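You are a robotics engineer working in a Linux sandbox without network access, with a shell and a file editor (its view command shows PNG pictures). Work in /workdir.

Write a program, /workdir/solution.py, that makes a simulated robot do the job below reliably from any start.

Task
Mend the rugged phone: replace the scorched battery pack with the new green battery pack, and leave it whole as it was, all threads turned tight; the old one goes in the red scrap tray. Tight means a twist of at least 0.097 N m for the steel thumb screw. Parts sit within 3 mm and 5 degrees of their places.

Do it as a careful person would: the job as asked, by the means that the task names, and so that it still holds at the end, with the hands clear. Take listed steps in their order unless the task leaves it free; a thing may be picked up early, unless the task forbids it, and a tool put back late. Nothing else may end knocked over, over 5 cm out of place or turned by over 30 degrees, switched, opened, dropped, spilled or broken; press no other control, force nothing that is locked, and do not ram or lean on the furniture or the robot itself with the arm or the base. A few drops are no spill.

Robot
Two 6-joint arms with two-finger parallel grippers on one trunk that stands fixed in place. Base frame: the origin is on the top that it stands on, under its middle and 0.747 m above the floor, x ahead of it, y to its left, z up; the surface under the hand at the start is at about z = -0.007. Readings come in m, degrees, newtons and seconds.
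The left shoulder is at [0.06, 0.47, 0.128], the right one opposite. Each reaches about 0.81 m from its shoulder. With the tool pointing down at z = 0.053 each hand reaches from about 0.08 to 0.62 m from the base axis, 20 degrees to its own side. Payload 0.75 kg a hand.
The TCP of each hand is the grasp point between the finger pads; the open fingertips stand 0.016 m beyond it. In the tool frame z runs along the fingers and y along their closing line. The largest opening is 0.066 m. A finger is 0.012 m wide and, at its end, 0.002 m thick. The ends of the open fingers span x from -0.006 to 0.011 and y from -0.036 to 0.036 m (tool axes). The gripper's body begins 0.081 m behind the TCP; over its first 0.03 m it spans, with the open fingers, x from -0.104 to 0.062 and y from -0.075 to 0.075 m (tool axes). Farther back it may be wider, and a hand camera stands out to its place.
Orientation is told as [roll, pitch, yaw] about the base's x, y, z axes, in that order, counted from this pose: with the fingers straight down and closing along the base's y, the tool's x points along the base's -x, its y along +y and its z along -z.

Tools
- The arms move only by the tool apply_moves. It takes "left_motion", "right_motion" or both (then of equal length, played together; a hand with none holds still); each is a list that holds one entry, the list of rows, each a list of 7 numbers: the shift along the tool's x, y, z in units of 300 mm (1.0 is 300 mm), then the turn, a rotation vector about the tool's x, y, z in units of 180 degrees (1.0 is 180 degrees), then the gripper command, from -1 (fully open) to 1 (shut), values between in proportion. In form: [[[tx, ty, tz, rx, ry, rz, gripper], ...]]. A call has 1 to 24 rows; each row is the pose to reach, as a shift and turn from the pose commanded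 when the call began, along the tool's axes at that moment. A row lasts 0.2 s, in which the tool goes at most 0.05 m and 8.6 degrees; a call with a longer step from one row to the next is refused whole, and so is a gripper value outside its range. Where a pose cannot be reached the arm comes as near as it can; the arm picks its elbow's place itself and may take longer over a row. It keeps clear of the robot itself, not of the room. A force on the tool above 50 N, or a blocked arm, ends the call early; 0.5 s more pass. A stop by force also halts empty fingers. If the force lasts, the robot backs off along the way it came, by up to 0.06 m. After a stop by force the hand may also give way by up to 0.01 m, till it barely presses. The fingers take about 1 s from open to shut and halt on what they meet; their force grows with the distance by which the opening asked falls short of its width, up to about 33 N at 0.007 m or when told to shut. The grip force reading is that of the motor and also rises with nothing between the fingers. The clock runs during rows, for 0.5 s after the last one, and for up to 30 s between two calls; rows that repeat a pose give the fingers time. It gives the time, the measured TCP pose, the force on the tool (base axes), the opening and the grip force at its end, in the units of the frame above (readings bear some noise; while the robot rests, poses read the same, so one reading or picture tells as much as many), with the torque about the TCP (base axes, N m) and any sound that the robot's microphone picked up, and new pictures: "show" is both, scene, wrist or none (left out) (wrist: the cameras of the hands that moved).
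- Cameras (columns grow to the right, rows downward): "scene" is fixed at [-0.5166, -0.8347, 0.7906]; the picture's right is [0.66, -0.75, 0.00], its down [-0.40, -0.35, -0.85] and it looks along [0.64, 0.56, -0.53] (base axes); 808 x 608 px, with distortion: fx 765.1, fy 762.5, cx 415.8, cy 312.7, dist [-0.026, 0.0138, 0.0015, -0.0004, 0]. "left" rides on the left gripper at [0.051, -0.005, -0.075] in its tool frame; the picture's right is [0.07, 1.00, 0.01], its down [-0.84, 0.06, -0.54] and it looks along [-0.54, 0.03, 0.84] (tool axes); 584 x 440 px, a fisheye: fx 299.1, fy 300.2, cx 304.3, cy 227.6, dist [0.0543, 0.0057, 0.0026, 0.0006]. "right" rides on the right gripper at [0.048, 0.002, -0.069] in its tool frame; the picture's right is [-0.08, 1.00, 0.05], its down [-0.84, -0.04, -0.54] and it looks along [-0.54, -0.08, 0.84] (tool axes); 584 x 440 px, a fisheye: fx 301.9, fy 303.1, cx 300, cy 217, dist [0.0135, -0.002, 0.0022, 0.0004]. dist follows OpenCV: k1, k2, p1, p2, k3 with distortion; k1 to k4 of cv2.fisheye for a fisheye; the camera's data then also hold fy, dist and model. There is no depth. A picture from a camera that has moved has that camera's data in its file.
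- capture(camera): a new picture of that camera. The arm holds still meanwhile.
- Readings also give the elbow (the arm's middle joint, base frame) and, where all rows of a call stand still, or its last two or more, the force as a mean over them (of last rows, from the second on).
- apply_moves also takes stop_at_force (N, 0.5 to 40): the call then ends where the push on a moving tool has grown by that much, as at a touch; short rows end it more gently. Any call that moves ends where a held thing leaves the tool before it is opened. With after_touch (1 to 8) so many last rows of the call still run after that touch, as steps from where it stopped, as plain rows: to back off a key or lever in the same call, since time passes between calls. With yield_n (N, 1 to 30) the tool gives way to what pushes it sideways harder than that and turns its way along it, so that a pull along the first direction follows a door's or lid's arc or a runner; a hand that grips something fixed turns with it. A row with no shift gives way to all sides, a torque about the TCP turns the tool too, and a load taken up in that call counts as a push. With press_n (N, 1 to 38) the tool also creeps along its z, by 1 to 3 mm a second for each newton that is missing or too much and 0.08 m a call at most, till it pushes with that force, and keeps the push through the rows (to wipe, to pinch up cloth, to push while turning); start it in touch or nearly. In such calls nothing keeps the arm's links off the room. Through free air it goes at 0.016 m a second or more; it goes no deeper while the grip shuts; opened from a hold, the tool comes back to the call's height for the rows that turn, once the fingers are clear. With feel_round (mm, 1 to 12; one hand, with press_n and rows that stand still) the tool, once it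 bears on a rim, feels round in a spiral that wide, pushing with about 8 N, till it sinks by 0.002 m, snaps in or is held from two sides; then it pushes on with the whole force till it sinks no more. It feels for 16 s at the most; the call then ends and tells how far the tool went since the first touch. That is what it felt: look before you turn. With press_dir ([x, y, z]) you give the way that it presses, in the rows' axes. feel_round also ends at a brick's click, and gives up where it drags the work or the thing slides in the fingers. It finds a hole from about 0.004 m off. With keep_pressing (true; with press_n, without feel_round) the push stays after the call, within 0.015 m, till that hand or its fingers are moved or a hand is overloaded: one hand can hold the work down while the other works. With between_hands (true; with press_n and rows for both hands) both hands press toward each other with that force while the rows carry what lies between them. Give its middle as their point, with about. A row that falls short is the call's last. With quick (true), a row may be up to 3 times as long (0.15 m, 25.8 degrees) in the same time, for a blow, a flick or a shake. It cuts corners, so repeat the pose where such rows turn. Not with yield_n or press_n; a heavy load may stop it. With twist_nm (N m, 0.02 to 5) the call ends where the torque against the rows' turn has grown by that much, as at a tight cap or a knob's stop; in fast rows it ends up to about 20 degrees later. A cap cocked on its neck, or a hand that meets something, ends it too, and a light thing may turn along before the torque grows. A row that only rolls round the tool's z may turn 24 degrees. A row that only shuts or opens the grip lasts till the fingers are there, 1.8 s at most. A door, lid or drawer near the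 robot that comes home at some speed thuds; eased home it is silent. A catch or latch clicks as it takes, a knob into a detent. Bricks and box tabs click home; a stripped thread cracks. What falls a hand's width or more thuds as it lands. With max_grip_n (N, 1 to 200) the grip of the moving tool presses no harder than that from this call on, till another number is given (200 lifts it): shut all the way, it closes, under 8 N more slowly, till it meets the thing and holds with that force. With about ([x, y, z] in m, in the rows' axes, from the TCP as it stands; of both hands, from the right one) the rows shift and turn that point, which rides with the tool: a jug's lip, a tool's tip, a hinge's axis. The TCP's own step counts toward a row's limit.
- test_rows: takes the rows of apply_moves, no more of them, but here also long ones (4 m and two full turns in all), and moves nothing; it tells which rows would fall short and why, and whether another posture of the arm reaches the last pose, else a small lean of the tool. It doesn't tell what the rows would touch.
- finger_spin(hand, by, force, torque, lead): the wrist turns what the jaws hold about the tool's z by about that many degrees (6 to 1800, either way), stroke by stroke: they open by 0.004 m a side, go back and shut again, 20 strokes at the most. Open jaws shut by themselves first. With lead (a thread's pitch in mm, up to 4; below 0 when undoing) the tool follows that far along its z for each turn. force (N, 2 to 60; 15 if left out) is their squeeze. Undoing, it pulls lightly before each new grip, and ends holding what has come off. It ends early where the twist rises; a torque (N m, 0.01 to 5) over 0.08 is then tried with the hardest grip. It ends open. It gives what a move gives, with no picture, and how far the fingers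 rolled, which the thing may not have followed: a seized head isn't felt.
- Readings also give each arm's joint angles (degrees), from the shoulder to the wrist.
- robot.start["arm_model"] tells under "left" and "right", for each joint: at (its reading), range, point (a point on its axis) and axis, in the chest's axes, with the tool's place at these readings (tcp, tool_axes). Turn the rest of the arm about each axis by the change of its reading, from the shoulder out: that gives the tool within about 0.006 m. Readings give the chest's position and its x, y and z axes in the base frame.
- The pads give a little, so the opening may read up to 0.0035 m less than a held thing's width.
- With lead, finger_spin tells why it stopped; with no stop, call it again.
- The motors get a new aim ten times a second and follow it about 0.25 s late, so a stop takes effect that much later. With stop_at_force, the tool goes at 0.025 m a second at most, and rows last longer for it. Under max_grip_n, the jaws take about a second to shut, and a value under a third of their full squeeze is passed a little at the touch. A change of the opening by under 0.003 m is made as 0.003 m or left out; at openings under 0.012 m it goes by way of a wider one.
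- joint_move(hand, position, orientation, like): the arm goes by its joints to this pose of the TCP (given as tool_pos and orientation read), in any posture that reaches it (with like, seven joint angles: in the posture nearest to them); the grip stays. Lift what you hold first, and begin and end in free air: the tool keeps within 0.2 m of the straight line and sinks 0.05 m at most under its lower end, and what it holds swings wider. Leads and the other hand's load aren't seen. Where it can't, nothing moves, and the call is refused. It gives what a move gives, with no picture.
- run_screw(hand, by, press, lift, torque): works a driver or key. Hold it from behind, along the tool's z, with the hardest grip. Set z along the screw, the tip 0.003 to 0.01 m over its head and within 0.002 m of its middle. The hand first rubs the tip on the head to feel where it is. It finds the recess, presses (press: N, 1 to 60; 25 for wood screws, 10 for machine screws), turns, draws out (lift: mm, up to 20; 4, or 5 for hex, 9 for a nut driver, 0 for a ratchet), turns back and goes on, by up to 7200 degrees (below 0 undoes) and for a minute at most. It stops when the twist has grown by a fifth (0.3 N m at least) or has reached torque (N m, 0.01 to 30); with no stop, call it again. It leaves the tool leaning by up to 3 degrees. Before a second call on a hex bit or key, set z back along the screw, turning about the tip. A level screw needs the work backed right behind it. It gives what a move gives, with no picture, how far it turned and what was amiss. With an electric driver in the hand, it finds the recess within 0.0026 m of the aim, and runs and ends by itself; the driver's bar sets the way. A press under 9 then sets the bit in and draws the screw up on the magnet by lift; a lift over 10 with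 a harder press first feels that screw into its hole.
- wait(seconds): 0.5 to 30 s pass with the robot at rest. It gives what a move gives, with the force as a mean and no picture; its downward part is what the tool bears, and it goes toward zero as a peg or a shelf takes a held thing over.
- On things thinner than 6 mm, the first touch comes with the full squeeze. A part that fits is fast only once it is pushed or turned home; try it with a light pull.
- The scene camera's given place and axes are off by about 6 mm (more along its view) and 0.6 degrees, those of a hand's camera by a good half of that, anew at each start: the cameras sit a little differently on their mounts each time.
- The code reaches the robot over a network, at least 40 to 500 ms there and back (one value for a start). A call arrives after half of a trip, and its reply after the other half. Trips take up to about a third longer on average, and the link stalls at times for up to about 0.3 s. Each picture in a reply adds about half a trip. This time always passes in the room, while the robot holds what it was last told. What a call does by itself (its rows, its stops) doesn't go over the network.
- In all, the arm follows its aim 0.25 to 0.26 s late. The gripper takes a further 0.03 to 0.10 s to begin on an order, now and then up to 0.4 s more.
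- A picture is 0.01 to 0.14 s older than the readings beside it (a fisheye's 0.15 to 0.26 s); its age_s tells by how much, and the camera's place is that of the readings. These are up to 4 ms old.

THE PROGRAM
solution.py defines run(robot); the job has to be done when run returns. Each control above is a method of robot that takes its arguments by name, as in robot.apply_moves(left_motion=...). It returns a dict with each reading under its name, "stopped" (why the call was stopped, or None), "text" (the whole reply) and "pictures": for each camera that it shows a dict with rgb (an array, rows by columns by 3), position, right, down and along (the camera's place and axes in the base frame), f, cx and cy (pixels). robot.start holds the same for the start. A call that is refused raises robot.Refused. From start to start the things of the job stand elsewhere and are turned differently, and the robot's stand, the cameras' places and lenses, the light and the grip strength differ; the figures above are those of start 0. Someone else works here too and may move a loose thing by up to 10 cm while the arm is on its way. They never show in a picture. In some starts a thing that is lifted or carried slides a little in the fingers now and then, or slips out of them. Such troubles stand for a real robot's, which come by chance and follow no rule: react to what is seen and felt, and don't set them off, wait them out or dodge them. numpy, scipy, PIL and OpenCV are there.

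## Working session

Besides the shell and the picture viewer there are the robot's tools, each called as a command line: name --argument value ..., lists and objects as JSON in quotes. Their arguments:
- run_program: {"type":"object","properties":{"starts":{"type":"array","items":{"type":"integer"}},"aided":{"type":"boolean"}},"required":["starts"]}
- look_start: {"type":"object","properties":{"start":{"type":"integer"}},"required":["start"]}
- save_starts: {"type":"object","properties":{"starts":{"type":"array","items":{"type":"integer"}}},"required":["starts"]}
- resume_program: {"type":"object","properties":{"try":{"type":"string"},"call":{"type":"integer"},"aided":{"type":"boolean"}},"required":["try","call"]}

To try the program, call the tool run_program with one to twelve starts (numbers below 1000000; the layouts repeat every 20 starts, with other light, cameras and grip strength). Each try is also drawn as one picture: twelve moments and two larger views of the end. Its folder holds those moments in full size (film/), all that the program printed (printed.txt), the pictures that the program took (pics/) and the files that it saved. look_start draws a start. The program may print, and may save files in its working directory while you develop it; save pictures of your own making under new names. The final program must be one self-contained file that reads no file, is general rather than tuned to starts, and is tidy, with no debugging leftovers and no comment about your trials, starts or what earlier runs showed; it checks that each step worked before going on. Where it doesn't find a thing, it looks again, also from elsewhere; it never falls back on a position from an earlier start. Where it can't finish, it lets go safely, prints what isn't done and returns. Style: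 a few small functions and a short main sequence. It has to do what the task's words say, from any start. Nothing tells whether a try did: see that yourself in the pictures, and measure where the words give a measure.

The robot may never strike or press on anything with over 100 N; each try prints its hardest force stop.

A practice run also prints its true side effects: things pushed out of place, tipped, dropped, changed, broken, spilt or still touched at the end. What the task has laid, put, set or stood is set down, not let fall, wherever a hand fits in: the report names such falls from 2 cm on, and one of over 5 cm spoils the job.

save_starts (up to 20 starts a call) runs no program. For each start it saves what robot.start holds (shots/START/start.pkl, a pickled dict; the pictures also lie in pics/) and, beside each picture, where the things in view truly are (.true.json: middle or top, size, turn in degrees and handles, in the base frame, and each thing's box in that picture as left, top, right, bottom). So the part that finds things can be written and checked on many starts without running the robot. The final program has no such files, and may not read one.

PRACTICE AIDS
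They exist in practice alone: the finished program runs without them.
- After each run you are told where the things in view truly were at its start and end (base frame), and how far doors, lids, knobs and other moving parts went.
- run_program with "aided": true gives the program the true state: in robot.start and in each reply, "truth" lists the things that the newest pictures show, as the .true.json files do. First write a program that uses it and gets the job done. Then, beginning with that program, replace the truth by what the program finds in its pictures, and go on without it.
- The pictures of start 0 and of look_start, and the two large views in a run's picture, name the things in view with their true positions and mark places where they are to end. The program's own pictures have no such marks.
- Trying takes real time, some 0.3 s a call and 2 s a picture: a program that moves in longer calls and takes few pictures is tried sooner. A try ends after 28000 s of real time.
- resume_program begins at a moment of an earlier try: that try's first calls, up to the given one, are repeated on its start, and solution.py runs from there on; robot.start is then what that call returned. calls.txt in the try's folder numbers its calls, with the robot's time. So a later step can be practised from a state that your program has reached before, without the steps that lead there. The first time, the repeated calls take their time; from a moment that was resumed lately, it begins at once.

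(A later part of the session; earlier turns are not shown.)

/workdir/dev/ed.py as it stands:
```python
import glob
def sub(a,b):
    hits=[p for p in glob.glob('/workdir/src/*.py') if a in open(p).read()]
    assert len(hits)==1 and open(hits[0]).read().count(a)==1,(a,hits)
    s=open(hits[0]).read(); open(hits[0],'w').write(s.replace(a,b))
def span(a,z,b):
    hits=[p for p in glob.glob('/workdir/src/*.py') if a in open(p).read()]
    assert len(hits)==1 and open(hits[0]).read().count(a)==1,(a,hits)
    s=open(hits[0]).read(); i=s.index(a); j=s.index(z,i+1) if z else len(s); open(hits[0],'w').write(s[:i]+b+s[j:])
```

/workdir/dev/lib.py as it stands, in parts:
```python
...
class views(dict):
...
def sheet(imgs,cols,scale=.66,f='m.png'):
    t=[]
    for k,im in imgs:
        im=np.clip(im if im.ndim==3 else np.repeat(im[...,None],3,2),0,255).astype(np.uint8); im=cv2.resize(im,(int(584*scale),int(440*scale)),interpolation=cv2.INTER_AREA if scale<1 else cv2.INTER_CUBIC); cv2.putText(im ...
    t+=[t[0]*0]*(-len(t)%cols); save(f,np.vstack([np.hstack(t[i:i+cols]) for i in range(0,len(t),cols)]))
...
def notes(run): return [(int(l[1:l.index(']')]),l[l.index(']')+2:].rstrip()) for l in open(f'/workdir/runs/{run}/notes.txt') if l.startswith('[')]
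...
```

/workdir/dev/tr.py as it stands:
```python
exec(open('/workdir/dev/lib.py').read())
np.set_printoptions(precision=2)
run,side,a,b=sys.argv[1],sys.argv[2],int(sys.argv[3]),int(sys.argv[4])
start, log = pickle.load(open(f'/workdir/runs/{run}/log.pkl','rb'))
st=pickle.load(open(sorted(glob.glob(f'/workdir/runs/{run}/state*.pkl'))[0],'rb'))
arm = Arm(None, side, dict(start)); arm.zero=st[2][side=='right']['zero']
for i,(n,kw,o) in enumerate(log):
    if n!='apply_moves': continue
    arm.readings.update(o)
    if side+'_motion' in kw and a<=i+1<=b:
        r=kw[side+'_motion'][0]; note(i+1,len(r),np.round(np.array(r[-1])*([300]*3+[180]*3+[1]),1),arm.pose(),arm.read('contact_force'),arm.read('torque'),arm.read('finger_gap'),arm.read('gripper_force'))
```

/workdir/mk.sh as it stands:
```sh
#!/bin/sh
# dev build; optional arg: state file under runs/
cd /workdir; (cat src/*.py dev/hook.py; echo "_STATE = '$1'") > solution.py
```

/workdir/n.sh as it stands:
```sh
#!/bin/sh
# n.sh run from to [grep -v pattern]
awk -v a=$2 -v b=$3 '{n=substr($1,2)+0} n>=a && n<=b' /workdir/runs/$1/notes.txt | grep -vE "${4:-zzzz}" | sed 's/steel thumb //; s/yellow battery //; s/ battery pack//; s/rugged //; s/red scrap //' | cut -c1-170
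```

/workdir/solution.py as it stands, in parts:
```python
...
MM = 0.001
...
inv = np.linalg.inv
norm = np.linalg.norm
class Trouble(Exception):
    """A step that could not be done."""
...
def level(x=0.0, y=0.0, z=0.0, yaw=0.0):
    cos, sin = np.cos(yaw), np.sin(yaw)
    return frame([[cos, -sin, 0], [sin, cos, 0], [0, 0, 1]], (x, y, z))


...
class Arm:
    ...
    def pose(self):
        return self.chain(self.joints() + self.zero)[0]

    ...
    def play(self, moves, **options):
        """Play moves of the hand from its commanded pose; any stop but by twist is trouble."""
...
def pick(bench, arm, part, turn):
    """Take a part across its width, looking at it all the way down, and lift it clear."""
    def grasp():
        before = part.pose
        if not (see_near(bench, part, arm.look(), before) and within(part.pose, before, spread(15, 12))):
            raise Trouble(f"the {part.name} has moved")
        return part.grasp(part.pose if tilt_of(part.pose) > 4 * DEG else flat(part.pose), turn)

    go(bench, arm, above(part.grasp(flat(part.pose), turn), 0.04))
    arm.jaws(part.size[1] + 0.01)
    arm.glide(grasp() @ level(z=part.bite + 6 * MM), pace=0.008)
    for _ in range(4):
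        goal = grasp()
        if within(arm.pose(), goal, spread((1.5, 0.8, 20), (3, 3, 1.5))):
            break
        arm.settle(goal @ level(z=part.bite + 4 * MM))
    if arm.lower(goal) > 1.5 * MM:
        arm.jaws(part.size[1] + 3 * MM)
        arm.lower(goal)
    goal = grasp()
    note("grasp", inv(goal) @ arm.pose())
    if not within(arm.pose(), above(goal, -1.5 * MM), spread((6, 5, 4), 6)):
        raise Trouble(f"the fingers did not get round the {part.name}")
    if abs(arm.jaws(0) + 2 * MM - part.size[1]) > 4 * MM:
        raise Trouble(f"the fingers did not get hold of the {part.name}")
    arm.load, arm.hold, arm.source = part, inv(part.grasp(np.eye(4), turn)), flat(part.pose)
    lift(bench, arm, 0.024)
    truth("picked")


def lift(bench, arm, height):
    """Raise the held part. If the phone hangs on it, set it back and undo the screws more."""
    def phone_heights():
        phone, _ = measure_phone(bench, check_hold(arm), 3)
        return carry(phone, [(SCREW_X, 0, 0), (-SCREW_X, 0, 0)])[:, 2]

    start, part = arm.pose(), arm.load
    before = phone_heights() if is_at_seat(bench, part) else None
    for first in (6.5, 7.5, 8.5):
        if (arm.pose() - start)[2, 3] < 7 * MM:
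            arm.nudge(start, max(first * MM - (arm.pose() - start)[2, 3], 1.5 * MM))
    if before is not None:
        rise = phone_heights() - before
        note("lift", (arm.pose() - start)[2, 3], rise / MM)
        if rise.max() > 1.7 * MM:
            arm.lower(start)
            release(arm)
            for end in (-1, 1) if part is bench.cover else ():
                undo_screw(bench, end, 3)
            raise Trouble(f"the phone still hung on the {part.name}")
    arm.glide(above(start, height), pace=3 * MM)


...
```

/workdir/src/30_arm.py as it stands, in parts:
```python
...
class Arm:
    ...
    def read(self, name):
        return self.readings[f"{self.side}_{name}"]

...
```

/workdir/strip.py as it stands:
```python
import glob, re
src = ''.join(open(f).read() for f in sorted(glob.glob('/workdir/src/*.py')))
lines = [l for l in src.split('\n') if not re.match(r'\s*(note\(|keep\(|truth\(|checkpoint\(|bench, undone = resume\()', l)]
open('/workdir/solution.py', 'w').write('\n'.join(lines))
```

run_program --starts '[602,611,612,613,614,615,616,617,618,619,700,702]' --aided true

```text
start 602: the program ran to its end; ended at 1224 s after 754 calls; force stops 0; side effects: none; picture: runs/058_start602/film.png
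truly, at the start (base frame, m): new green battery pack middle [0.228, 0.104, 0.006], turned 67.0 degrees; yellow battery cover middle [0.367, -0.034, 0.028], turned -94.0 degrees; steel thumb screw middle [0.371, 0.022, 0.032], turned 110.0 degrees; steel thumb screw middle [0.363, -0.089, 0.031], turned -94.0 degrees; red scrap tray top [0.344, -0.254, 0.003], turned -107.0 degrees; rugged phone middle [0.368, -0.021, 0.015], turned -94.0 degrees; red scrap tray middle [0.344, -0.254, 0.014], turned -107.0 degrees; leaflet middle [0.593, -0.113, 0.138], turned -92.0 degrees; screenless blue phone middle [0.356, 0.498, 0.021], turned -83.0 degrees; ribbed parts rest middle [0.407, 0.504, 0.008], turned -83.0 degrees; new white screen middle [0.452, 0.51, 0.019], turned -83.0 degrees
truly, at the end (base frame, m): new green battery pack middle [0.366, -0.033, 0.025], turned -94.0 degrees; yellow battery cover middle [0.267, -0.121, 0.005], turned -93.0 degrees; steel thumb screw middle [0.271, -0.064, 0.012], turned -20.0 degrees; steel thumb screw middle [0.264, -0.175, 0.013], turned 163.0 degrees; scorched battery pack middle [0.346, -0.254, 0.01], turned -106.0 degrees; red scrap tray top [0.344, -0.254, 0.003], turned -107.0 degrees; red scrap tray middle [0.344, -0.254, 0.014], turned -107.0 degrees; screenless blue phone middle [0.356, 0.498, 0.021], turned -83.0 degrees; ribbed parts rest middle [0.407, 0.504, 0.008], turned -83.0 degrees; new white screen middle [0.452, 0.51, 0.019], turned -83.0 degrees; rugged phone middle [0.368, -0.021, 0.015], turned -94.0 degrees; leaflet middle [0.593, -0.113, 0.138], turned -92.0 degrees
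Trouble: stopped in row 5 (right hand): the held thing left the tool; the commanded pose is now the measured one
Trouble: the fingers did not get round the cover
Trouble: the fingers did not get round the cover
Trouble: the fingers did not get round the cover
Trouble: the fingers did not get round the cover
Trouble: the fingers did not get round the cover
Trouble: the fingers did not get round the cover
Trouble: the fingers did not get round the cover
Not done: put the cover on, start the right screw, tighten the left screw, tighten the right screw, check the cover

start 611: the program ran to its end; ended at 1300 s after 832 calls; force stops 0; side effects: none; picture: runs/058_start611/film.png
truly, at the start (base frame, m): new green battery pack middle [0.056, 0.266, 0.005], turned -137.0 degrees; yellow battery cover middle [0.243, -0.006, 0.027], turned -95.0 degrees; steel thumb screw middle [0.247, 0.047, 0.03], turned -95.0 degrees; steel thumb screw middle [0.238, -0.06, 0.03], turned -136.0 degrees; red scrap tray top [0.209, -0.239, 0.003], turned -85.0 degrees; leaflet middle [0.46, 0.022, 0.136], turned -93.0 degrees; rugged phone middle [0.244, 0.006, 0.014], turned -95.0 degrees; red scrap tray middle [0.209, -0.239, 0.014], turned -85.0 degrees
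truly, at the end (base frame, m): yellow battery cover middle [0.243, -0.007, 0.027], turned -95.0 degrees; steel thumb screw middle [0.248, 0.047, 0.03], turned -122.0 degrees; steel thumb screw middle [0.238, -0.06, 0.03], turned -159.0 degrees; scorched battery pack middle [0.208, -0.236, 0.009], turned -86.0 degrees; red scrap tray top [0.209, -0.239, 0.003], turned -85.0 degrees; red scrap tray middle [0.209, -0.239, 0.014], turned -85.0 degrees; screenless blue phone middle [0.32, 0.541, 0.02], turned -54.0 degrees; ribbed parts rest middle [0.36, 0.57, 0.008], turned -54.0 degrees; new white screen middle [0.395, 0.597, 0.018], turned -54.0 degrees; rugged phone middle [0.244, 0.006, 0.014], turned -95.0 degrees; leaflet middle [0.46, 0.022, 0.136], turned -93.0 degrees
Trouble: the new pack has moved
The phone is mended.

start 612: the program ran to its end; ended at 1420 s after 753 calls; force stops 0; side effects: none; picture: runs/058_start612/film.png
truly, at the start (base frame, m): new green battery pack middle [0.149, 0.221, -0.001], turned 134.0 degrees; yellow battery cover middle [0.328, 0.062, 0.021], turned -93.0 degrees; steel thumb screw middle [0.331, 0.117, 0.025], turned 167.0 degrees; steel thumb screw middle [0.325, 0.008, 0.024], turned 67.0 degrees; red scrap tray top [0.279, -0.181, -0.004], turned -75.0 degrees; red scrap tray middle [0.279, -0.181, 0.007], turned -75.0 degrees; rugged phone middle [0.329, 0.075, 0.008], turned -93.0 degrees; leaflet middle [0.529, 0.073, 0.118], turned -82.0 degrees
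truly, at the end (base frame, m): yellow battery cover middle [0.328, 0.062, 0.021], turned -94.0 degrees; steel thumb screw middle [0.332, 0.117, 0.024], turned -113.0 degrees; steel thumb screw middle [0.325, 0.008, 0.024], turned 125.0 degrees; scorched battery pack middle [0.28, -0.179, 0.003], turned -74.0 degrees; red scrap tray top [0.28, -0.181, -0.004], turned -75.0 degrees; red scrap tray middle [0.28, -0.181, 0.007], turned -75.0 degrees; screenless blue phone middle [0.303, 0.64, 0.014], turned -76.0 degrees; rugged phone middle [0.329, 0.075, 0.008], turned -94.0 degrees; ribbed parts rest middle [0.355, 0.653, 0.001], turned -76.0 degrees; new white screen middle [0.402, 0.665, 0.011], turned -76.0 degrees; leaflet middle [0.529, 0.073, 0.118], turned -82.0 degrees
The phone is mended.

start 613: the program ran to its end; ended at 1396 s after 674 calls; force stops 0; side effects: none; picture: runs/058_start613/film.png
truly, at the start (base frame, m): new green battery pack middle [0.222, -0.038, -0.003], turned -156.0 degrees; yellow battery cover middle [0.346, -0.101, 0.019], turned -96.0 degrees; steel thumb screw middle [0.351, -0.047, 0.022], turned -96.0 degrees; steel thumb screw middle [0.341, -0.154, 0.023], turned -21.0 degrees; red scrap tray top [0.302, -0.336, -0.005], turned -96.0 degrees; rugged phone middle [0.347, -0.088, 0.007], turned -96.0 degrees; leaflet middle [0.536, 0.017, 0.122], turned -90.0 degrees; red scrap tray middle [0.302, -0.336, 0.006], turned -96.0 degrees
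truly, at the end (base frame, m): yellow battery cover middle [0.346, -0.101, 0.019], turned -97.0 degrees; steel thumb screw middle [0.352, -0.047, 0.022], turned -111.0 degrees; steel thumb screw middle [0.341, -0.155, 0.022], turned -179.0 degrees; scorched battery pack middle [0.302, -0.338, 0.001], turned 83.0 degrees; red scrap tray top [0.303, -0.335, -0.005], turned -96.0 degrees; red scrap tray middle [0.303, -0.335, 0.006], turned -96.0 degrees; screenless blue phone middle [0.343, 0.417, 0.012], turned -43.0 degrees; ribbed parts rest middle [0.377, 0.453, 0.0], turned -43.0 degrees; new white screen middle [0.407, 0.485, 0.01], turned -43.0 degrees; rugged phone middle [0.347, -0.089, 0.007], turned -96.0 degrees; red press pad middle [0.309, 0.7, -0.004], turned -43.0 degrees
The phone is mended.

start 614: the program ran to its end; ended at 1179 s after 753 calls; force stops 0; side effects: none; picture: runs/058_start614/film.png
truly, at the start (base frame, m): new green battery pack middle [0.26, 0.118, 0.002], turned -14.0 degrees; yellow battery cover middle [0.337, -0.033, 0.022], turned -92.0 degrees; steel thumb screw middle [0.338, 0.018, 0.025], turned -92.0 degrees; steel thumb screw middle [0.335, -0.083, 0.025], turned -92.0 degrees; red scrap tray top [0.325, -0.256, 0.0], turned -79.0 degrees; leaflet middle [0.536, 0.073, 0.127], turned -90.0 degrees; rugged phone middle [0.337, -0.021, 0.01], turned -92.0 degrees; red scrap tray middle [0.325, -0.256, 0.011], turned -79.0 degrees; screenless blue phone middle [0.361, 0.484, 0.019], turned -61.0 degrees; ribbed parts rest middle [0.402, 0.507, 0.005], turned -61.0 degrees
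truly, at the end (base frame, m): yellow battery cover middle [0.337, -0.033, 0.022], turned -93.0 degrees; steel thumb screw middle [0.339, 0.018, 0.025], turned 157.0 degrees; steel thumb screw middle [0.335, -0.083, 0.025], turned -112.0 degrees; scorched battery pack middle [0.326, -0.253, 0.006], turned -78.0 degrees; red scrap tray top [0.325, -0.256, 0.0], turned -79.0 degrees; red scrap tray middle [0.325, -0.256, 0.011], turned -79.0 degrees; screenless blue phone middle [0.361, 0.484, 0.019], turned -61.0 degrees; ribbed parts rest middle [0.402, 0.507, 0.005], turned -61.0 degrees; new white screen middle [0.44, 0.528, 0.016], turned -61.0 degrees; rugged phone middle [0.337, -0.021, 0.01], turned -92.0 degrees; leaflet middle [0.536, 0.073, 0.127], turned -90.0 degrees; red press pad middle [0.22, 0.735, 0.001], turned -51.0 degrees
Trouble: stopped in row 3 (right hand): the held thing left the tool; the commanded pose is now the measured one
The phone is mended.

start 615: the program ran to its end; ended at 1848 s after 1050 calls; force stops 0; side effects: none; picture: runs/058_start615/film.png
truly, at the start (base frame, m): new green battery pack middle [0.133, 0.108, 0.002], turned 122.0 degrees; yellow battery cover middle [0.362, 0.046, 0.023], turned -96.0 degrees; steel thumb screw middle [0.367, 0.095, 0.026], turned 125.0 degrees; steel thumb screw middle [0.357, -0.004, 0.026], turned 175.0 degrees; red scrap tray top [0.323, -0.187, 0.001], turned -83.0 degrees; red scrap tray middle [0.323, -0.187, 0.011], turned -83.0 degrees; rugged phone middle [0.363, 0.057, 0.011], turned -96.0 degrees; leaflet middle [0.58, 0.043, 0.13], turned -91.0 degrees; screenless blue phone middle [0.397, 0.593, 0.019], turned -65.0 degrees
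truly, at the end (base frame, m): yellow battery cover middle [0.361, 0.046, 0.023], turned -96.0 degrees; steel thumb screw middle [0.367, 0.095, 0.025], turned 93.0 degrees; steel thumb screw middle [0.357, -0.004, 0.025], turned 93.0 degrees; scorched battery pack middle [0.321, -0.181, 0.006], turned -84.0 degrees; red scrap tray top [0.323, -0.187, 0.001], turned -83.0 degrees; red scrap tray middle [0.323, -0.187, 0.011], turned -83.0 degrees; screenless blue phone middle [0.397, 0.593, 0.019], turned -65.0 degrees; ribbed parts rest middle [0.444, 0.614, 0.006], turned -65.0 degrees; rugged phone middle [0.363, 0.057, 0.011], turned -96.0 degrees; new white screen middle [0.486, 0.634, 0.016], turned -65.0 degrees
Trouble: stopped in row 5 (left hand): the held thing left the tool; the commanded pose is now the measured one
Trouble: the phone still hung on the cover
Trouble: the cover does not sit right
The phone is mended.

start 616: the program ran to its end; ended at 1453 s after 696 calls; force stops 0; side effects: none; picture: runs/058_start616/film.png
truly, at the start (base frame, m): new green battery pack middle [0.227, -0.173, 0.005], turned 105.0 degrees; yellow battery cover middle [0.323, -0.151, 0.026], turned -93.0 degrees; steel thumb screw middle [0.326, -0.1, 0.029], turned -111.0 degrees; steel thumb screw middle [0.32, -0.202, 0.029], turned -118.0 degrees; red scrap tray top [0.28, -0.38, 0.003], turned -113.0 degrees; rugged phone middle [0.324, -0.139, 0.014], turned -93.0 degrees; red scrap tray middle [0.28, -0.38, 0.014], turned -113.0 degrees; leaflet middle [0.532, -0.085, 0.122], turned -98.0 degrees
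truly, at the end (base frame, m): yellow battery cover middle [0.323, -0.151, 0.026], turned -94.0 degrees; steel thumb screw middle [0.326, -0.1, 0.029], turned -174.0 degrees; steel thumb screw middle [0.32, -0.202, 0.029], turned 152.0 degrees; scorched battery pack middle [0.287, -0.379, 0.009], turned -111.0 degrees; red scrap tray top [0.28, -0.38, 0.003], turned -113.0 degrees; screenless blue phone middle [0.283, 0.417, 0.02], turned -53.0 degrees; red scrap tray middle [0.28, -0.38, 0.014], turned -113.0 degrees; ribbed parts rest middle [0.322, 0.446, 0.008], turned -53.0 degrees; new white screen middle [0.357, 0.473, 0.018], turned -53.0 degrees; rugged phone middle [0.324, -0.14, 0.014], turned -93.0 degrees; red press pad middle [0.272, 0.641, 0.004], turned -120.0 degrees; leaflet middle [0.532, -0.085, 0.122], turned -98.0 degrees
The phone is mended.

start 617: the program ran to its end; ended at 1151 s after 683 calls; force stops 0; side effects: none; picture: runs/058_start617/film.png
truly, at the start (base frame, m): new green battery pack middle [0.14, 0.258, 0.0], turned 109.0 degrees; yellow battery cover middle [0.24, 0.003, 0.02], turned -89.0 degrees; steel thumb screw middle [0.239, 0.052, 0.022], turned -89.0 degrees; steel thumb screw middle [0.241, -0.046, 0.023], turned -135.0 degrees; red scrap tray top [0.237, -0.225, -0.002], turned -94.0 degrees; leaflet middle [0.413, 0.011, 0.122], turned -87.0 degrees; rugged phone middle [0.24, 0.014, 0.008], turned -89.0 degrees; red scrap tray middle [0.237, -0.225, 0.008], turned -94.0 degrees; new white screen middle [0.295, 0.55, 0.014], turned -126.0 degrees
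truly, at the end (base frame, m): yellow battery cover middle [0.24, 0.003, 0.02], turned -90.0 degrees; steel thumb screw middle [0.239, 0.053, 0.022], turned 1.0 degrees; steel thumb screw middle [0.241, -0.046, 0.022], turned -13.0 degrees; scorched battery pack middle [0.238, -0.224, 0.003], turned -94.0 degrees; red scrap tray top [0.237, -0.225, -0.002], turned -94.0 degrees; red scrap tray middle [0.237, -0.225, 0.008], turned -94.0 degrees; new white screen middle [0.295, 0.55, 0.014], turned -126.0 degrees; ribbed parts rest middle [0.256, 0.579, 0.003], turned -126.0 degrees; screenless blue phone middle [0.212, 0.611, 0.016], turned -126.0 degrees; rugged phone middle [0.24, 0.015, 0.008], turned -89.0 degrees; leaflet middle [0.413, 0.011, 0.122], turned -87.0 degrees
The phone is mended.

start 618: the program ran to its end; ended at 1115 s after 668 calls; force stops 0; side effects: none; picture: runs/058_start618/film.png
truly, at the start (base frame, m): new green battery pack middle [0.158, 0.016, 0.0], turned 128.0 degrees; yellow battery cover middle [0.258, -0.087, 0.022], turned -93.0 degrees; steel thumb screw middle [0.261, -0.033, 0.026], turned 72.0 degrees; steel thumb screw middle [0.255, -0.141, 0.025], turned -93.0 degrees; red scrap tray top [0.215, -0.316, -0.002], turned -104.0 degrees; leaflet middle [0.449, -0.02, 0.136], turned -92.0 degrees; rugged phone middle [0.259, -0.075, 0.009], turned -93.0 degrees; red scrap tray middle [0.215, -0.316, 0.008], turned -104.0 degrees
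truly, at the end (base frame, m): yellow battery cover middle [0.259, -0.087, 0.022], turned -93.0 degrees; steel thumb screw middle [0.261, -0.034, 0.025], turned 45.0 degrees; steel thumb screw middle [0.255, -0.141, 0.025], turned 160.0 degrees; scorched battery pack middle [0.217, -0.313, 0.004], turned -106.0 degrees; red scrap tray top [0.215, -0.316, -0.002], turned -104.0 degrees; screenless blue phone middle [0.259, 0.452, 0.015], turned -62.0 degrees; red scrap tray middle [0.215, -0.316, 0.008], turned -104.0 degrees; ribbed parts rest middle [0.306, 0.477, 0.003], turned -62.0 degrees; new white screen middle [0.348, 0.5, 0.013], turned -62.0 degrees; rugged phone middle [0.259, -0.075, 0.009], turned -94.0 degrees; red press pad middle [0.15, 0.68, -0.001], turned -107.0 degrees; leaflet middle [0.449, -0.02, 0.136], turned -92.0 degrees
The phone is mended.

start 619: the program ran to its end; ended at 969 s after 575 calls; force stops 0; side effects: none; picture: runs/058_start619/film.png
truly, at the start (base frame, m): new green battery pack middle [0.151, 0.276, -0.003], turned -132.0 degrees; yellow battery cover middle [0.258, 0.01, 0.02], turned -88.0 degrees; steel thumb screw middle [0.256, 0.066, 0.022], turned -88.0 degrees; steel thumb screw middle [0.26, -0.047, 0.022], turned -88.0 degrees; red scrap tray top [0.238, -0.223, -0.006], turned -99.0 degrees; leaflet middle [0.458, 0.075, 0.125], turned -94.0 degrees; rugged phone middle [0.257, 0.023, 0.006], turned -88.0 degrees; red scrap tray middle [0.238, -0.223, 0.005], turned -99.0 degrees
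truly, at the end (base frame, m): yellow battery cover middle [0.258, 0.011, 0.02], turned -88.0 degrees; steel thumb screw middle [0.256, 0.067, 0.028], turned 148.0 degrees; steel thumb screw middle [0.268, -0.023, 0.034], turned -49.0 degrees; scorched battery pack middle [0.239, -0.223, 0.0], turned -97.0 degrees; red scrap tray top [0.239, -0.223, -0.006], turned -99.0 degrees; red scrap tray middle [0.239, -0.223, 0.005], turned -99.0 degrees; screenless blue phone middle [0.166, 0.61, 0.011], turned -70.0 degrees; ribbed parts rest middle [0.21, 0.626, -0.001], turned -70.0 degrees; new white screen middle [0.249, 0.64, 0.008], turned -70.0 degrees; leaflet middle [0.458, 0.075, 0.125], turned -94.0 degrees; rugged phone middle [0.258, 0.023, 0.006], turned -88.0 degrees
Trouble: stopped in row 9 (left hand): the held thing left the tool; the commanded pose is now the measured one
Trouble: a screw is not in the cover
Trouble: a screw is not in the cover
Trouble: a screw is not in the cover
Trouble: a screw is not in the cover
Trouble: a screw is not in the cover
Trouble: a screw is not in the cover
Trouble: a screw is not in the cover
Trouble: a screw is not in the cover
Not done: start the right screw, tighten the left screw, tighten the right screw, check the cover

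start 700: the program ran to its end; ended at 1238 s after 734 calls; force stops 0; side effects: none; picture: runs/058_start700/film.png
truly, at the start (base frame, m): new green battery pack middle [0.296, 0.003, -0.001], turned -43.0 degrees; yellow battery cover middle [0.327, -0.174, 0.02], turned -95.0 degrees; steel thumb screw middle [0.331, -0.122, 0.023], turned 157.0 degrees; steel thumb screw middle [0.322, -0.225, 0.024], turned -164.0 degrees; red scrap tray top [0.287, -0.411, -0.003], turned -88.0 degrees; screenless blue phone middle [0.412, 0.459, 0.014], turned -137.0 degrees; ribbed parts rest middle [0.446, 0.423, 0.001], turned -137.0 degrees; new white screen middle [0.476, 0.39, 0.011], turned -137.0 degrees; red press pad middle [0.292, 0.616, -0.002], turned -87.0 degrees; leaflet middle [0.485, -0.27, 0.123], turned -98.0 degrees; red scrap tray middle [0.287, -0.411, 0.007], turned -88.0 degrees; leaflet middle [0.655, 0.663, 0.123], turned -95.0 degrees; rugged phone middle [0.328, -0.162, 0.008], turned -95.0 degrees; black pressure bar middle [0.287, 0.81, -0.002], turned -97.0 degrees
truly, at the end (base frame, m): yellow battery cover middle [0.326, -0.174, 0.02], turned -95.0 degrees; steel thumb screw middle [0.331, -0.123, 0.022], turned 134.0 degrees; steel thumb screw middle [0.322, -0.225, 0.022], turned 144.0 degrees; scorched battery pack middle [0.29, -0.412, 0.003], turned -91.0 degrees; red scrap tray top [0.287, -0.411, -0.003], turned -88.0 degrees; red scrap tray middle [0.287, -0.411, 0.007], turned -88.0 degrees; screenless blue phone middle [0.412, 0.459, 0.014], turned -137.0 degrees; leaflet middle [0.485, -0.27, 0.123], turned -98.0 degrees; ribbed parts rest middle [0.446, 0.423, 0.001], turned -137.0 degrees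; rugged phone middle [0.328, -0.162, 0.008], turned -95.0 degrees; new white screen middle [0.476, 0.39, 0.011], turned -137.0 degrees; red press pad middle [0.292, 0.616, -0.002], turned -87.0 degrees
The phone is mended.

start 702: the program ran to its end; ended at 1364 s after 821 calls; force stops 0; side effects: none; picture: runs/058_start702/film.png
truly, at the start (base frame, m): new green battery pack middle [0.228, 0.104, 0.006], turned 67.0 degrees; yellow battery cover middle [0.367, -0.034, 0.028], turned -94.0 degrees; steel thumb screw middle [0.371, 0.022, 0.032], turned 110.0 degrees; steel thumb screw middle [0.363, -0.089, 0.031], turned -94.0 degrees; red scrap tray top [0.344, -0.254, 0.003], turned -107.0 degrees; red scrap tray middle [0.344, -0.254, 0.014], turned -107.0 degrees; rugged phone middle [0.368, -0.021, 0.015], turned -94.0 degrees; leaflet middle [0.593, -0.113, 0.138], turned -92.0 degrees; screenless blue phone middle [0.356, 0.498, 0.021], turned -83.0 degrees; ribbed parts rest middle [0.407, 0.504, 0.008], turned -83.0 degrees; new white screen middle [0.452, 0.51, 0.019], turned -83.0 degrees
truly, at the end (base frame, m): yellow battery cover middle [0.366, -0.033, 0.028], turned -95.0 degrees; steel thumb screw middle [0.371, 0.022, 0.031], turned 25.0 degrees; steel thumb screw middle [0.362, -0.089, 0.031], turned -172.0 degrees; scorched battery pack middle [0.346, -0.253, 0.01], turned -105.0 degrees; red scrap tray top [0.344, -0.254, 0.003], turned -107.0 degrees; red scrap tray middle [0.344, -0.254, 0.014], turned -107.0 degrees; screenless blue phone middle [0.356, 0.498, 0.021], turned -83.0 degrees; ribbed parts rest middle [0.407, 0.504, 0.008], turned -83.0 degrees; new white screen middle [0.452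, 0.51, 0.019], turned -83.0 degrees; rugged phone middle [0.368, -0.021, 0.015], turned -94.0 degrees; leaflet middle [0.593, -0.113, 0.138], turned -92.0 degrees
Trouble: the fingers did not get round the screw
The phone is mended.
```

```bash
cd /workdir; python strip.py; grep -E "fingers |grasp|TROUBLE|===" runs/058_start602/notes.txt | cut -c1-120; grep "cal " runs/058_start602/notes.txt | tail -1; python dev/sw.py 058
```

```text
[6] fingers left <1.9 1.4 -1.9|-0.2 0.1 -0.0> 0.9795
[12] fingers right <5.2 -3.6 -5.4|0.0 -0.0 -0.2> 0.9713
[46] === next ['undo the right screw'] t 75.5
[162] === next ['undo the left screw'] t 329.7
[297] === next ['take the cover off'] t 604
[317] grasp <-0.3 0.0 -0.4|0.0 0.1 -0.1>
[336] === next ['put the scorched pack in the tray'] t 662.5
[358] grasp <-1.0 0.2 -0.4|0.4 0.5 0.0>
[383] === next ['fit the new pack'] t 722.5
[403] grasp <-0.5 -0.1 0.1|-0.3 -0.2 0.3>
[449] grasp <0.2 -0.5 -0.1|0.0 -0.2 -0.1>
[494] === next ['put the cover on'] t 875.4
[518] grasp <0.2 0.0 0.1|0.1 -0.1 -0.0>
[524] TROUBLE stopped in row 5 (right hand): the held thing left the tool; the commanded pose is now the measured one
[559] grasp <0.2 -0.7 5.7|0.2 -0.2 -0.1>
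[559] TROUBLE the fingers did not get round the cover
[589] grasp <-0.7 -0.4 4.2|0.1 0.2 0.0>
[589] TROUBLE the fingers did not get round the cover
[619] grasp <0.4 0.6 3.9|-0.3 0.1 0.0>
[619] TROUBLE the fingers did not get round the cover
[653] grasp <-0.4 -0.5 4.3|0.1 -0.1 -0.2>
[653] TROUBLE the fingers did not get round the cover
[684] grasp <0.1 -0.1 4.8|-0.2 0.1 -0.3>
[684] TROUBLE the fingers did not get round the cover
[715] grasp <-0.5 -1.0 4.0|-0.3 -0.0 -0.0>
[715] TROUBLE the fingers did not get round the cover
[747] grasp <0.7 -0.5 6.5|-0.0 -0.2 -0.0>
[747] TROUBLE the fingers did not get round the cover
[41] cal <362.3 -34.7 32.9|0.0 0.0 85.5> 1.053 [ 0.19  0.07  0.07 -0.37  0.65  1.52] [ 0.05  0.05  0.18 -0.43  1.31 -3.04] 0.6315
058_start602 754 35 xy max 3.0 low 0 settles 1.0 F 12
058_start611 832 62 xy max 3.1 low 0 settles 0.8 F 9
058_start612 753 62 xy max 2.5 low 0 settles 0.8 F 11
058_start613 674 56 xy max 2.3 low 0 settles 0.7 F 11
058_start614 753 58 xy max 2.3 low 0 settles 0.6 F 9
058_start615 1050 66 xy max 4.5 low 2 settles 0.9 F 15
058_start616 696 69 xy max 1.5 low 0 settles 0.4 F 9
058_start617 683 60 xy max 1.8 low 0 settles 0.4 F 7
058_start618 668 60 xy max 1.9 low 0 settles 0.6 F 11
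058_start619 575 35 xy max 1.7 low 0 settles 0.6 F 7
058_start700 734 69 xy max 2.0 low 0 settles 0.8 F 8
058_start702 821 65 xy max 2.9 low 0 settles 1.3 F 13
0 [ 0.  -3.   0.   0.  -2.9  0.9]
1 [ 0.1 -1.9  0.   0.1 -1.5  1.4]
5 [ 0.2 -1.2  0.   0.2 -1.2  2. ]
50 [ 0.8  0.   0.   0.7 -0.   4.4]
95 [1.9 1.5 3.  1.6 1.1 9.1]
99 [ 2.6  2.4  6.   2.1  1.4 12.1]
100 [ 4.5  4.4  6.   2.4  2.6 14.6]
low share 0.0028694404591104736 settles 0.7259684361549498
```

```bash
cd /workdir && ./n.sh 058_start602 518 560 | cut -c1-150; echo; grep -n TROUBLE runs/058_start619/notes.txt | head -2; python - <<'EOF'
exec(open('/workdir/dev/lib.py').read())
V=views('058_start602'); k=[n for n in V if 520<n<=560]; W=views('058_start619'); kk=list(W)[-2:]
print(k)
sheet([(n,V[n].rgb) for n in (k[0],k[1],k[-3],k[-1])]+[(n,W[n].rgb) for n in kk],2,1)
EOF
```

```text
[518] see cover <224.2 -153.9 9.7|-0.2 -0.3 85.5> score 0.7564 share 0.9823
[518] grasp <0.2 0.0 0.1|0.1 -0.1 -0.0>
[523]    TRUE picked cover [(0.229, -0.154, 0.029, -94.0, 0)]
[523]    TRUE picked screw [(0.232, -0.099, 0.032, -15.0, 0), (0.224, -0.21, 0.032, 157.0, 0)]
[524] TEXT ['stopped in row 5 (right hand): the held thing left the tool; the commanded pose is now the measured one'] F 2.005
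[524] TROUBLE stopped in row 5 (right hand): the held thing left the tool; the commanded pose is now the measured one
[525]    TRUE trouble cover [(0.267, -0.121, 0.005, -93.0, 0)]
[525]    TRUE trouble screw [(0.271, -0.064, 0.012, -20.0, 17), (0.264, -0.175, 0.013, 163.0, 12)]
[532] see cover <262.5 -121.4 9.9|1.0 0.0 86.3> score 0.5087 share 0.9636
[534] see cover <262.5 -121.3 10.0|-0.5 0.1 86.2> score 0.8042 share 0.9831
[536] see cover <262.4 -121.1 9.6|-0.5 0.1 86.2> score 0.7974 share 0.9831
[538] see new pack <362.0 -34.8 30.4|-0.4 -0.4 85.2> score 0.8752 share 1
[538] ink 11.2 -3.491
[538] phone <362.7 -34.6 21.4|-0.3 -0.1 85.2> 1
[538] seated? <-0.2 0.6 0.6|-0.1 -0.4 0.1>
[540] see cover <262.5 -121.5 10.0|-0.7 0.3 86.1> score 0.7905 share 0.9789
[542] phone <361.8 -34.5 21.1|-0.3 -0.2 85.2> 0.9787
[544] phone <361.7 -34.5 21.3|-0.4 -0.3 85.2> 0.9764
[545] phone <361.6 -34.5 21.3|-0.4 -0.3 85.2> 0.9685
[550] see cover <261.9 -121.2 9.7|-0.4 -0.2 86.2> score 0.7616 share 0.985
[552] see cover <261.6 -120.9 9.6|-0.2 -0.3 86.3> score 0.7517 share 0.985
[554] see cover <261.5 -121.0 9.6|-0.3 -0.3 86.3> score 0.7346 share 0.9829
[555]   lower <0.0 -0.8 6.0|0.1 -0.1 -0.0> [1.4, 0.5, 2.6]
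[556]   lower <0.2 -0.9 5.7|0.2 -0.2 -0.2> [-1.9, -1.9, 11.0]
[558]   lower <0.2 -0.9 5.7|0.2 -0.2 -0.2> [-0.8, -1.8, 10.3]
[559] see cover <261.7 -121.0 9.6|-0.2 -0.3 86.3> score 0.742 share 0.9848
[559] grasp <0.2 -0.7 5.7|0.2 -0.2 -0.1>
[559] TROUBLE the fingers did not get round the cover

103:[307] TROUBLE stopped in row 9 (left hand): the held thing left the tool; the commanded pose is now the measured one
263:[512] TROUBLE a screw is not in the cover
[532, 534, 536, 538, 540, 542, 544, 545, 550, 552, 554, 559]
```

View /workdir/pics/m.png

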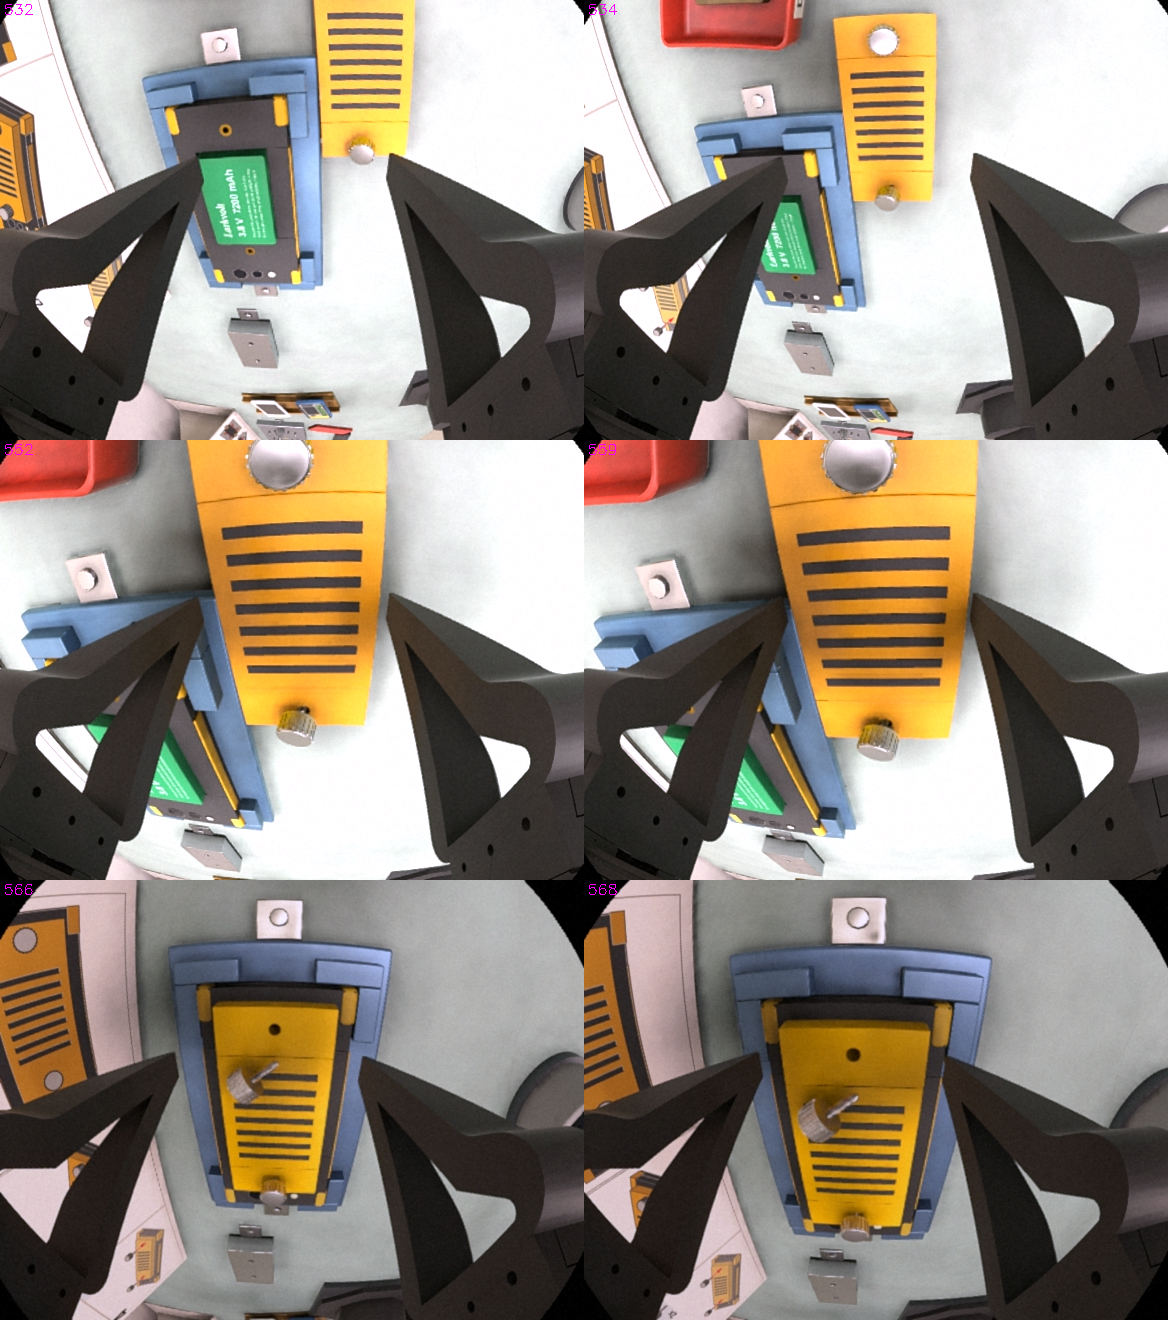

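```bash
cd /workdir && ./n.sh 058_start619 290 512 | grep -E "screw|TROUBLE|===|rim|grasp" | cut -c1-150; echo; ./n.sh 058_start619 478 506 'see |hold' | cut -c1-150; echo; ./n.sh 058_start615 0 1100 | grep -E "TROUBLE|===|rim|lift|seated" | cut -c1-150;  grep -B14 TROUBLE runs/058_start702/notes.txt | cut -c1-150
```

```text
[298] grasp <0.7 0.5 0.2|0.1 0.1 0.1>
[306]    TRUE picked screw [(0.256, 0.067, 0.048, 157.0, 0), (0.26, -0.046, 0.048, 150.0, 0)]
[307] TROUBLE stopped in row 9 (left hand): the held thing left the tool; the commanded pose is now the measured one
[308]    TRUE trouble screw [(0.144, 0.157, 0.004, 150.0, 16), (0.168, 0.052, 0.011, 134.0, 90)]
[317] === next ['put the scorched pack in the tray'] t 630.1
[340] grasp <-0.6 -0.3 0.8|0.1 0.3 0.0>
[366] === next ['fit the new pack'] t 703.3
[396] grasp <-0.5 0.5 0.6|0.1 -0.4 0.1>
[424] rim -0.5647 0
[434] === next ['put the cover on'] t 793.8
[467] grasp <-0.8 0.6 -0.2|-0.3 -0.1 -0.2>
[473]    TRUE picked screw [(0.144, 0.155, 0.024, 149.0, 0), (0.168, 0.052, 0.036, 134.0, 90)]
[499] rim -1.425 0
[499]    TRUE lowered screw [(0.255, 0.069, 0.03, 148.0, 1), (0.276, -0.036, 0.04, 132.0, 90)]
[504]    TRUE released screw [(0.256, 0.067, 0.028, 148.0, 0), (0.268, -0.023, 0.034, -49.0, 90)]
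[507] === next ['start the right screw'] t 886.5
[512] TROUBLE a screw is not in the cover

[479] aim <-1.3 -0.8 13.5|0.3 -0.1 -0.2> 0.9242
[483] aim <0.4 0.3 13.3|0.2 -0.6 0.3> 0.9191
[485] aim <0.5 0.2 11.6|0.4 -1.0 -0.1> 0.9222
[487] aim <-1.8 -0.6 11.5|0.4 -0.1 -0.2> 0.9165
[489] aim <-0.9 0.1 11.2|0.6 -0.6 -0.3> 0.9218
[491] aim <0.7 -0.7 9.8|0.2 -0.8 -0.2> 0.896
[493] aim <0.6 -0.3 10.0|0.2 -1.0 0.1> 0.9151
[495] aim <-1.0 0.6 9.8|0.1 -0.3 0.3> 0.9198
[497] aim <-0.9 0.6 9.3|0.1 -0.3 0.2> 0.9239
[499] aim <1.1 0.8 7.2|0.3 -1.2 0.1> 0.8436
[499] rim -1.425 0
[499]    TRUE lowered cover [(0.257, 0.012, 0.026, -88.0, 1)]
[499]    TRUE lowered screw [(0.255, 0.069, 0.03, 148.0, 1), (0.276, -0.036, 0.04, 132.0, 90)]
[504]    TRUE released cover [(0.258, 0.011, 0.02, -88.0, 0)]
[504]    TRUE released screw [(0.256, 0.067, 0.028, 148.0, 0), (0.268, -0.023, 0.034, -49.0, 90)]

[48] === next ['undo the right screw'] t 83.8
[164] === next ['undo the left screw'] t 331.1
[289] === next ['take the cover off'] t 590.1
[321] lift 0.008484 [-0.14  0.2 ]
[322] TROUBLE stopped in row 5 (left hand): the held thing left the tool; the commanded pose is now the measured one
[355] lift 0.007388 [4.72 1.4 ]
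[447] TROUBLE the phone still hung on the cover
[479] lift 0.007003 [-0.56 -0.59]
[493] === next ['put the scorched pack in the tray'] t 908.7
[527] lift 0.007151 [0. 0.]
[582] === next ['fit the new pack'] t 1050
[639] rim -0.8727 2
[650] seated? <1.3 -0.2 1.2|0.3 0.3 0.1>
[650] === next ['put the cover on'] t 1154
[656] seated? <1.5 -0.2 1.3|0.4 0.2 0.1>
[717] rim -0.6133 0
[725] seated? <-2.7 -3.0 6.6|5.1 -3.5 -0.3>
[725] TROUBLE the cover does not sit right
[730] seated? <-2.6 -3.1 6.8|5.5 -3.5 -0.3>
[751] lift 0.00753 [-0.05  0.51]
[768] seated? <1.4 -0.2 1.3|0.5 -0.0 0.1>
[808] rim -0.838 0
[816] seated? <-1.8 -1.2 -0.3|0.7 -0.6 -0.0>
[816] === next ['start the right screw'] t 1381
[879] === next ['tighten the left screw'] t 1510
[978] === next ['tighten the right screw'] t 1707
[1043] === next ['check the cover'] t 1832
[1046] seated? <-0.0 0.7 -0.3|0.7 -0.4 -0.1>
[1046] === next [] t 1840
[590] stroke -1 inf <2.3 -0.6 0.2|-0.3 -0.5 -33.7> 0.06 0.016
[596] stroke -1 inf <0.8 -0.5 0.0|-0.5 -0.1 -32.5> 0.06 0.0165
[603] stroke -1 inf <1.1 -0.2 -0.1|-0.5 -0.2 -32.7> 0.1 0.016
[608]    TRUE left screw yellow battery cover [(0.365, -0.034, 0.028, -94.0, 0)]
[608]    TRUE left screw steel thumb screw [(0.37, 0.022, 0.035, -7.0, 0), (0.362, -0.09, 0.033, 132.0, 0)]
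[608]    TRUE left screw rugged phone [(0.367, -0.021, 0.015, -94.0, 0)]
[608] === next ['tighten the left screw'] t 993.5
[611] see cover <361.2 -35.7 33.4|-0.2 -0.1 85.2> score 0.6398 share 0.9704
[613] see cover <361.3 -35.7 32.9|-0.1 -0.1 85.2> score 0.6532 share 0.9641
[613] head [0.4 1.2 0. ] 0.1016 0.6869
[620]   lower <-0.3 -0.5 10.2|-0.2 0.3 -0.0> [3.5, -5.0, 0.8]
[621]   lower <0.4 0.2 8.8|0.0 -0.0 -0.0> [3.5, -4.4, 1.4]
[622]   lower <1.3 0.9 7.2|0.2 -0.2 -0.0> [1.1, -1.9, 1.6]
[623]   lower <1.7 1.1 4.5|0.3 -0.4 -0.0> [-0.2, -1.2, 2.8]
[623] TROUBLE the fingers did not get round the screw
```

```bash
cd /workdir && cat dev/slips.py; python - <<'EOF'
exec(open('/workdir/dev/lib.py').read())
for r in sorted(glob.glob('/workdir/runs/0[345]*/notes.txt')):
    run=r.split('/')[-2]; N=notes(run); step=''
    for i,(n,l) in enumerate(N):
        if l.startswith('==='): step=l.split("'")[1] if "'" in l else ''
        if l.startswith('TROUBLE') and ('left the tool' in l or 'slipped' in l):
            T=[m for k,m in N[i+1:i+6] if 'TRUE trouble' in m and ('cover' in m or 'screw' in m)]
            if T and 'cover' in step:
                print(run,n,step[:8],l[19:26],' '.join(t[t.index('['):] for t in T))
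EOF
python dev/tr.py 058_start619 left 298 307 | cut -c1-150
```

```text
import glob,re,pickle,numpy as np
seen=set()
for d in sorted(glob.glob('runs/0*')):
    try: L=open(d+'/notes.txt').read().split('\n')
    except: continue
    last=None
    for i,l in enumerate(L):
        m=re.match(r'\[\d+\] see (cover|new|scorched)',l)
        if m: last=m.group(1)
        if 'TROUBLE' in l and 'held thing' in l:
            n=int(l[1:l.index(']')])
            nxt=[x for x in L[i+1:i+8] if 'TRUE trouble' in x and 'screw' in x]
            try:
                st,log=pickle.load(open(d+'/log.pkl','rb'))
                side='left' if 'left hand' in l else 'right'
                e=log[n-1]; rows=np.array(e[1][side+'_motion'][0]); 
                v=np.linalg.norm(rows[1,:3]-rows[0,:3])*300
                info='rows %d step %.0f z %.3f'%(len(rows),v,e[2][side+'_tool_pos'][2])
            except Exception as ex: info=''
            print(d[5:],n,last,re.search(r'row \d+',l).group(0),info,nxt[0][-80:] if nxt and last=='cover' else '')
031_start208 306 take the row 6 ( [(0.233, 0.081, 0.013, -79.0, 27)] [(0.222, 0.13, 0.015, 114.0, 27), (0.241, 0.031, 0.015, -92.0, 27)]
044_start313 282 take the row 5 ( [(0.314, -0.124, 0.024, -92.0, 10)] [(0.314, -0.071, 0.029, 158.0, 10), (0.31, -0.179, 0.024, -132.0, 10)]
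045_start412 305 take the row 3 ( [(0.331, 0.117, 0.028, 49.0, 0), (0.324, 0.008, 0.028, -69.0, 0)]
058_start602 524 put the  row 5 ( [(0.267, -0.121, 0.005, -93.0, 0)] [(0.271, -0.064, 0.012, -20.0, 17), (0.264, -0.175, 0.013, 163.0, 12)]
058_start614 491 put the  row 3 ( [(0.215, -0.143, 0.001, -94.0, 0)] [(0.22, -0.092, 0.008, 68.0, 12), (0.213, -0.195, 0.008, 162.0, 17)]
058_start615 322 take the row 5 ( [(0.361, 0.047, 0.023, -96.0, 0)] [(0.367, 0.095, 0.028, 10.0, 0), (0.357, -0.003, 0.028, 69.0, 0)]
058_start619 307 take the row 9 ( [(0.147, 0.099, -0.004, -86.0, 0)] [(0.144, 0.157, 0.004, 150.0, 16), (0.168, 0.052, 0.011, 134.0, 90)]
299 2 [0. 0. 0. 0. 0. 0. 1.] <261.4 8.2 18.6|0.2 -0.0 -88.4> [2.2, -4.5, 7.9] [0.29, 0.33, -0.03] 0.0612 30.6
301 3 [ -4.9   2.  -23.8  -0.8  -2.   -0.2   1. ] <261.6 7.8 23.7|0.1 0.1 -88.4> [0.6, -1.5, -5.3] [-0.05, -0.09, 0.01] 0.0612 30.8
302 3 [ 0.5 -0.2 -2.4  0.1  0.1  0.   1. ] <261.4 8.2 25.5|0.1 0.2 -88.4> [-0.5, -0.7, -5.0] [-0.01, -0.08, 0.05] 0.0612 31.3
303 3 [ 0.  -0.1 -1.3 -0.   0.  -0.   1. ] <261.3 8.2 26.1|0.1 0.2 -88.4> [-0.1, -0.6, -4.1] [-0.04, -0.04, 0.0] 0.0612 31.2
305 7 [  0.5  -0.1 -16.5  -0.1  -0.2   0.    1. ] <261.5 8.4 43.6|0.1 0.1 -88.3> [0.5, -0.4, -4.5] [-0.03, -0.07, 0.05] 0.0612 30.8
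307 9 [ 115.5 -149.1   30.2    0.3    1.    -0.2    1. ] <120.8 127.3 25.4|0.6 -0.7 -88.6> [0.1, 1.3, -0.6] [-0.1, 0.05, -0.05] 0 24.5
```

```bash
cd /workdir && python - <<'EOF'
exec(open('/workdir/dev/ed.py').read())
sub('''        raise Trouble(f"the fingers did not get round the {part.name}")
''', '''        rake(bench, arm)
        raise Trouble(f"the fingers did not get round the {part.name}")
''')
sub('''def lift(bench, arm, height):''', '''def rake(bench, arm):
    """Beside the phone's holder, drag the lowered fingers and what lies between them away from it."""
    hand = inv(bench.phone) @ arm.pose()
    x, y = hand[:2, 3]
    away = [x - np.clip(x, -0.05, 0.06), y, 0] @ hand[:3, :3]
    if 0.045 < norm(away) < 0.11:
        arm.play([level(*away / norm(away) * step * MM) for step in range(3, 34, 3)])


def lift(bench, arm, height):''')
EOF
cat dev/x.py | head -40; ./mk.sh 058_start602/state494.pkl; python -m py_compile solution.py
```

```text
def _run(robot):
    bench = Bench(robot); bench, _ = resume(robot, bench, [])
    cover = bench.cover
    for h in np.repeat([14, 20, 26, 32, 38, 44, 50], 4):
        try:
            let_go(bench); locate(bench, cover)
            arm, turn = ways(bench, cover, cover.pose)[0]
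            pick(bench, arm, cover, turn)
            arm.glide(above(arm.source, h * MM) @ inv(arm.hold))
            z = (arm.pose() @ arm.hold - arm.source)[2, 3] / MM
            robot.capture(camera=arm.side); s0 = np.array(sorted(_TRUTH['steel thumb screw'], key=lambda s: s[1]))
            arm.load = None; arm.jaws(WIDE); arm.glide(above(arm.pose(), 0.05))
            robot.capture(camera=arm.side); s1 = np.array(sorted(_TRUTH['steel thumb screw'], key=lambda s: s[1]))
            note('R', h, z, s1[:, 4], len(s1) == 2 and (s1 - s0)[:, 3])
            if len(s1) < 2 or s1[:, 4].max() > 35: break
        except bench.troubles as t: note('R trouble', t)
```

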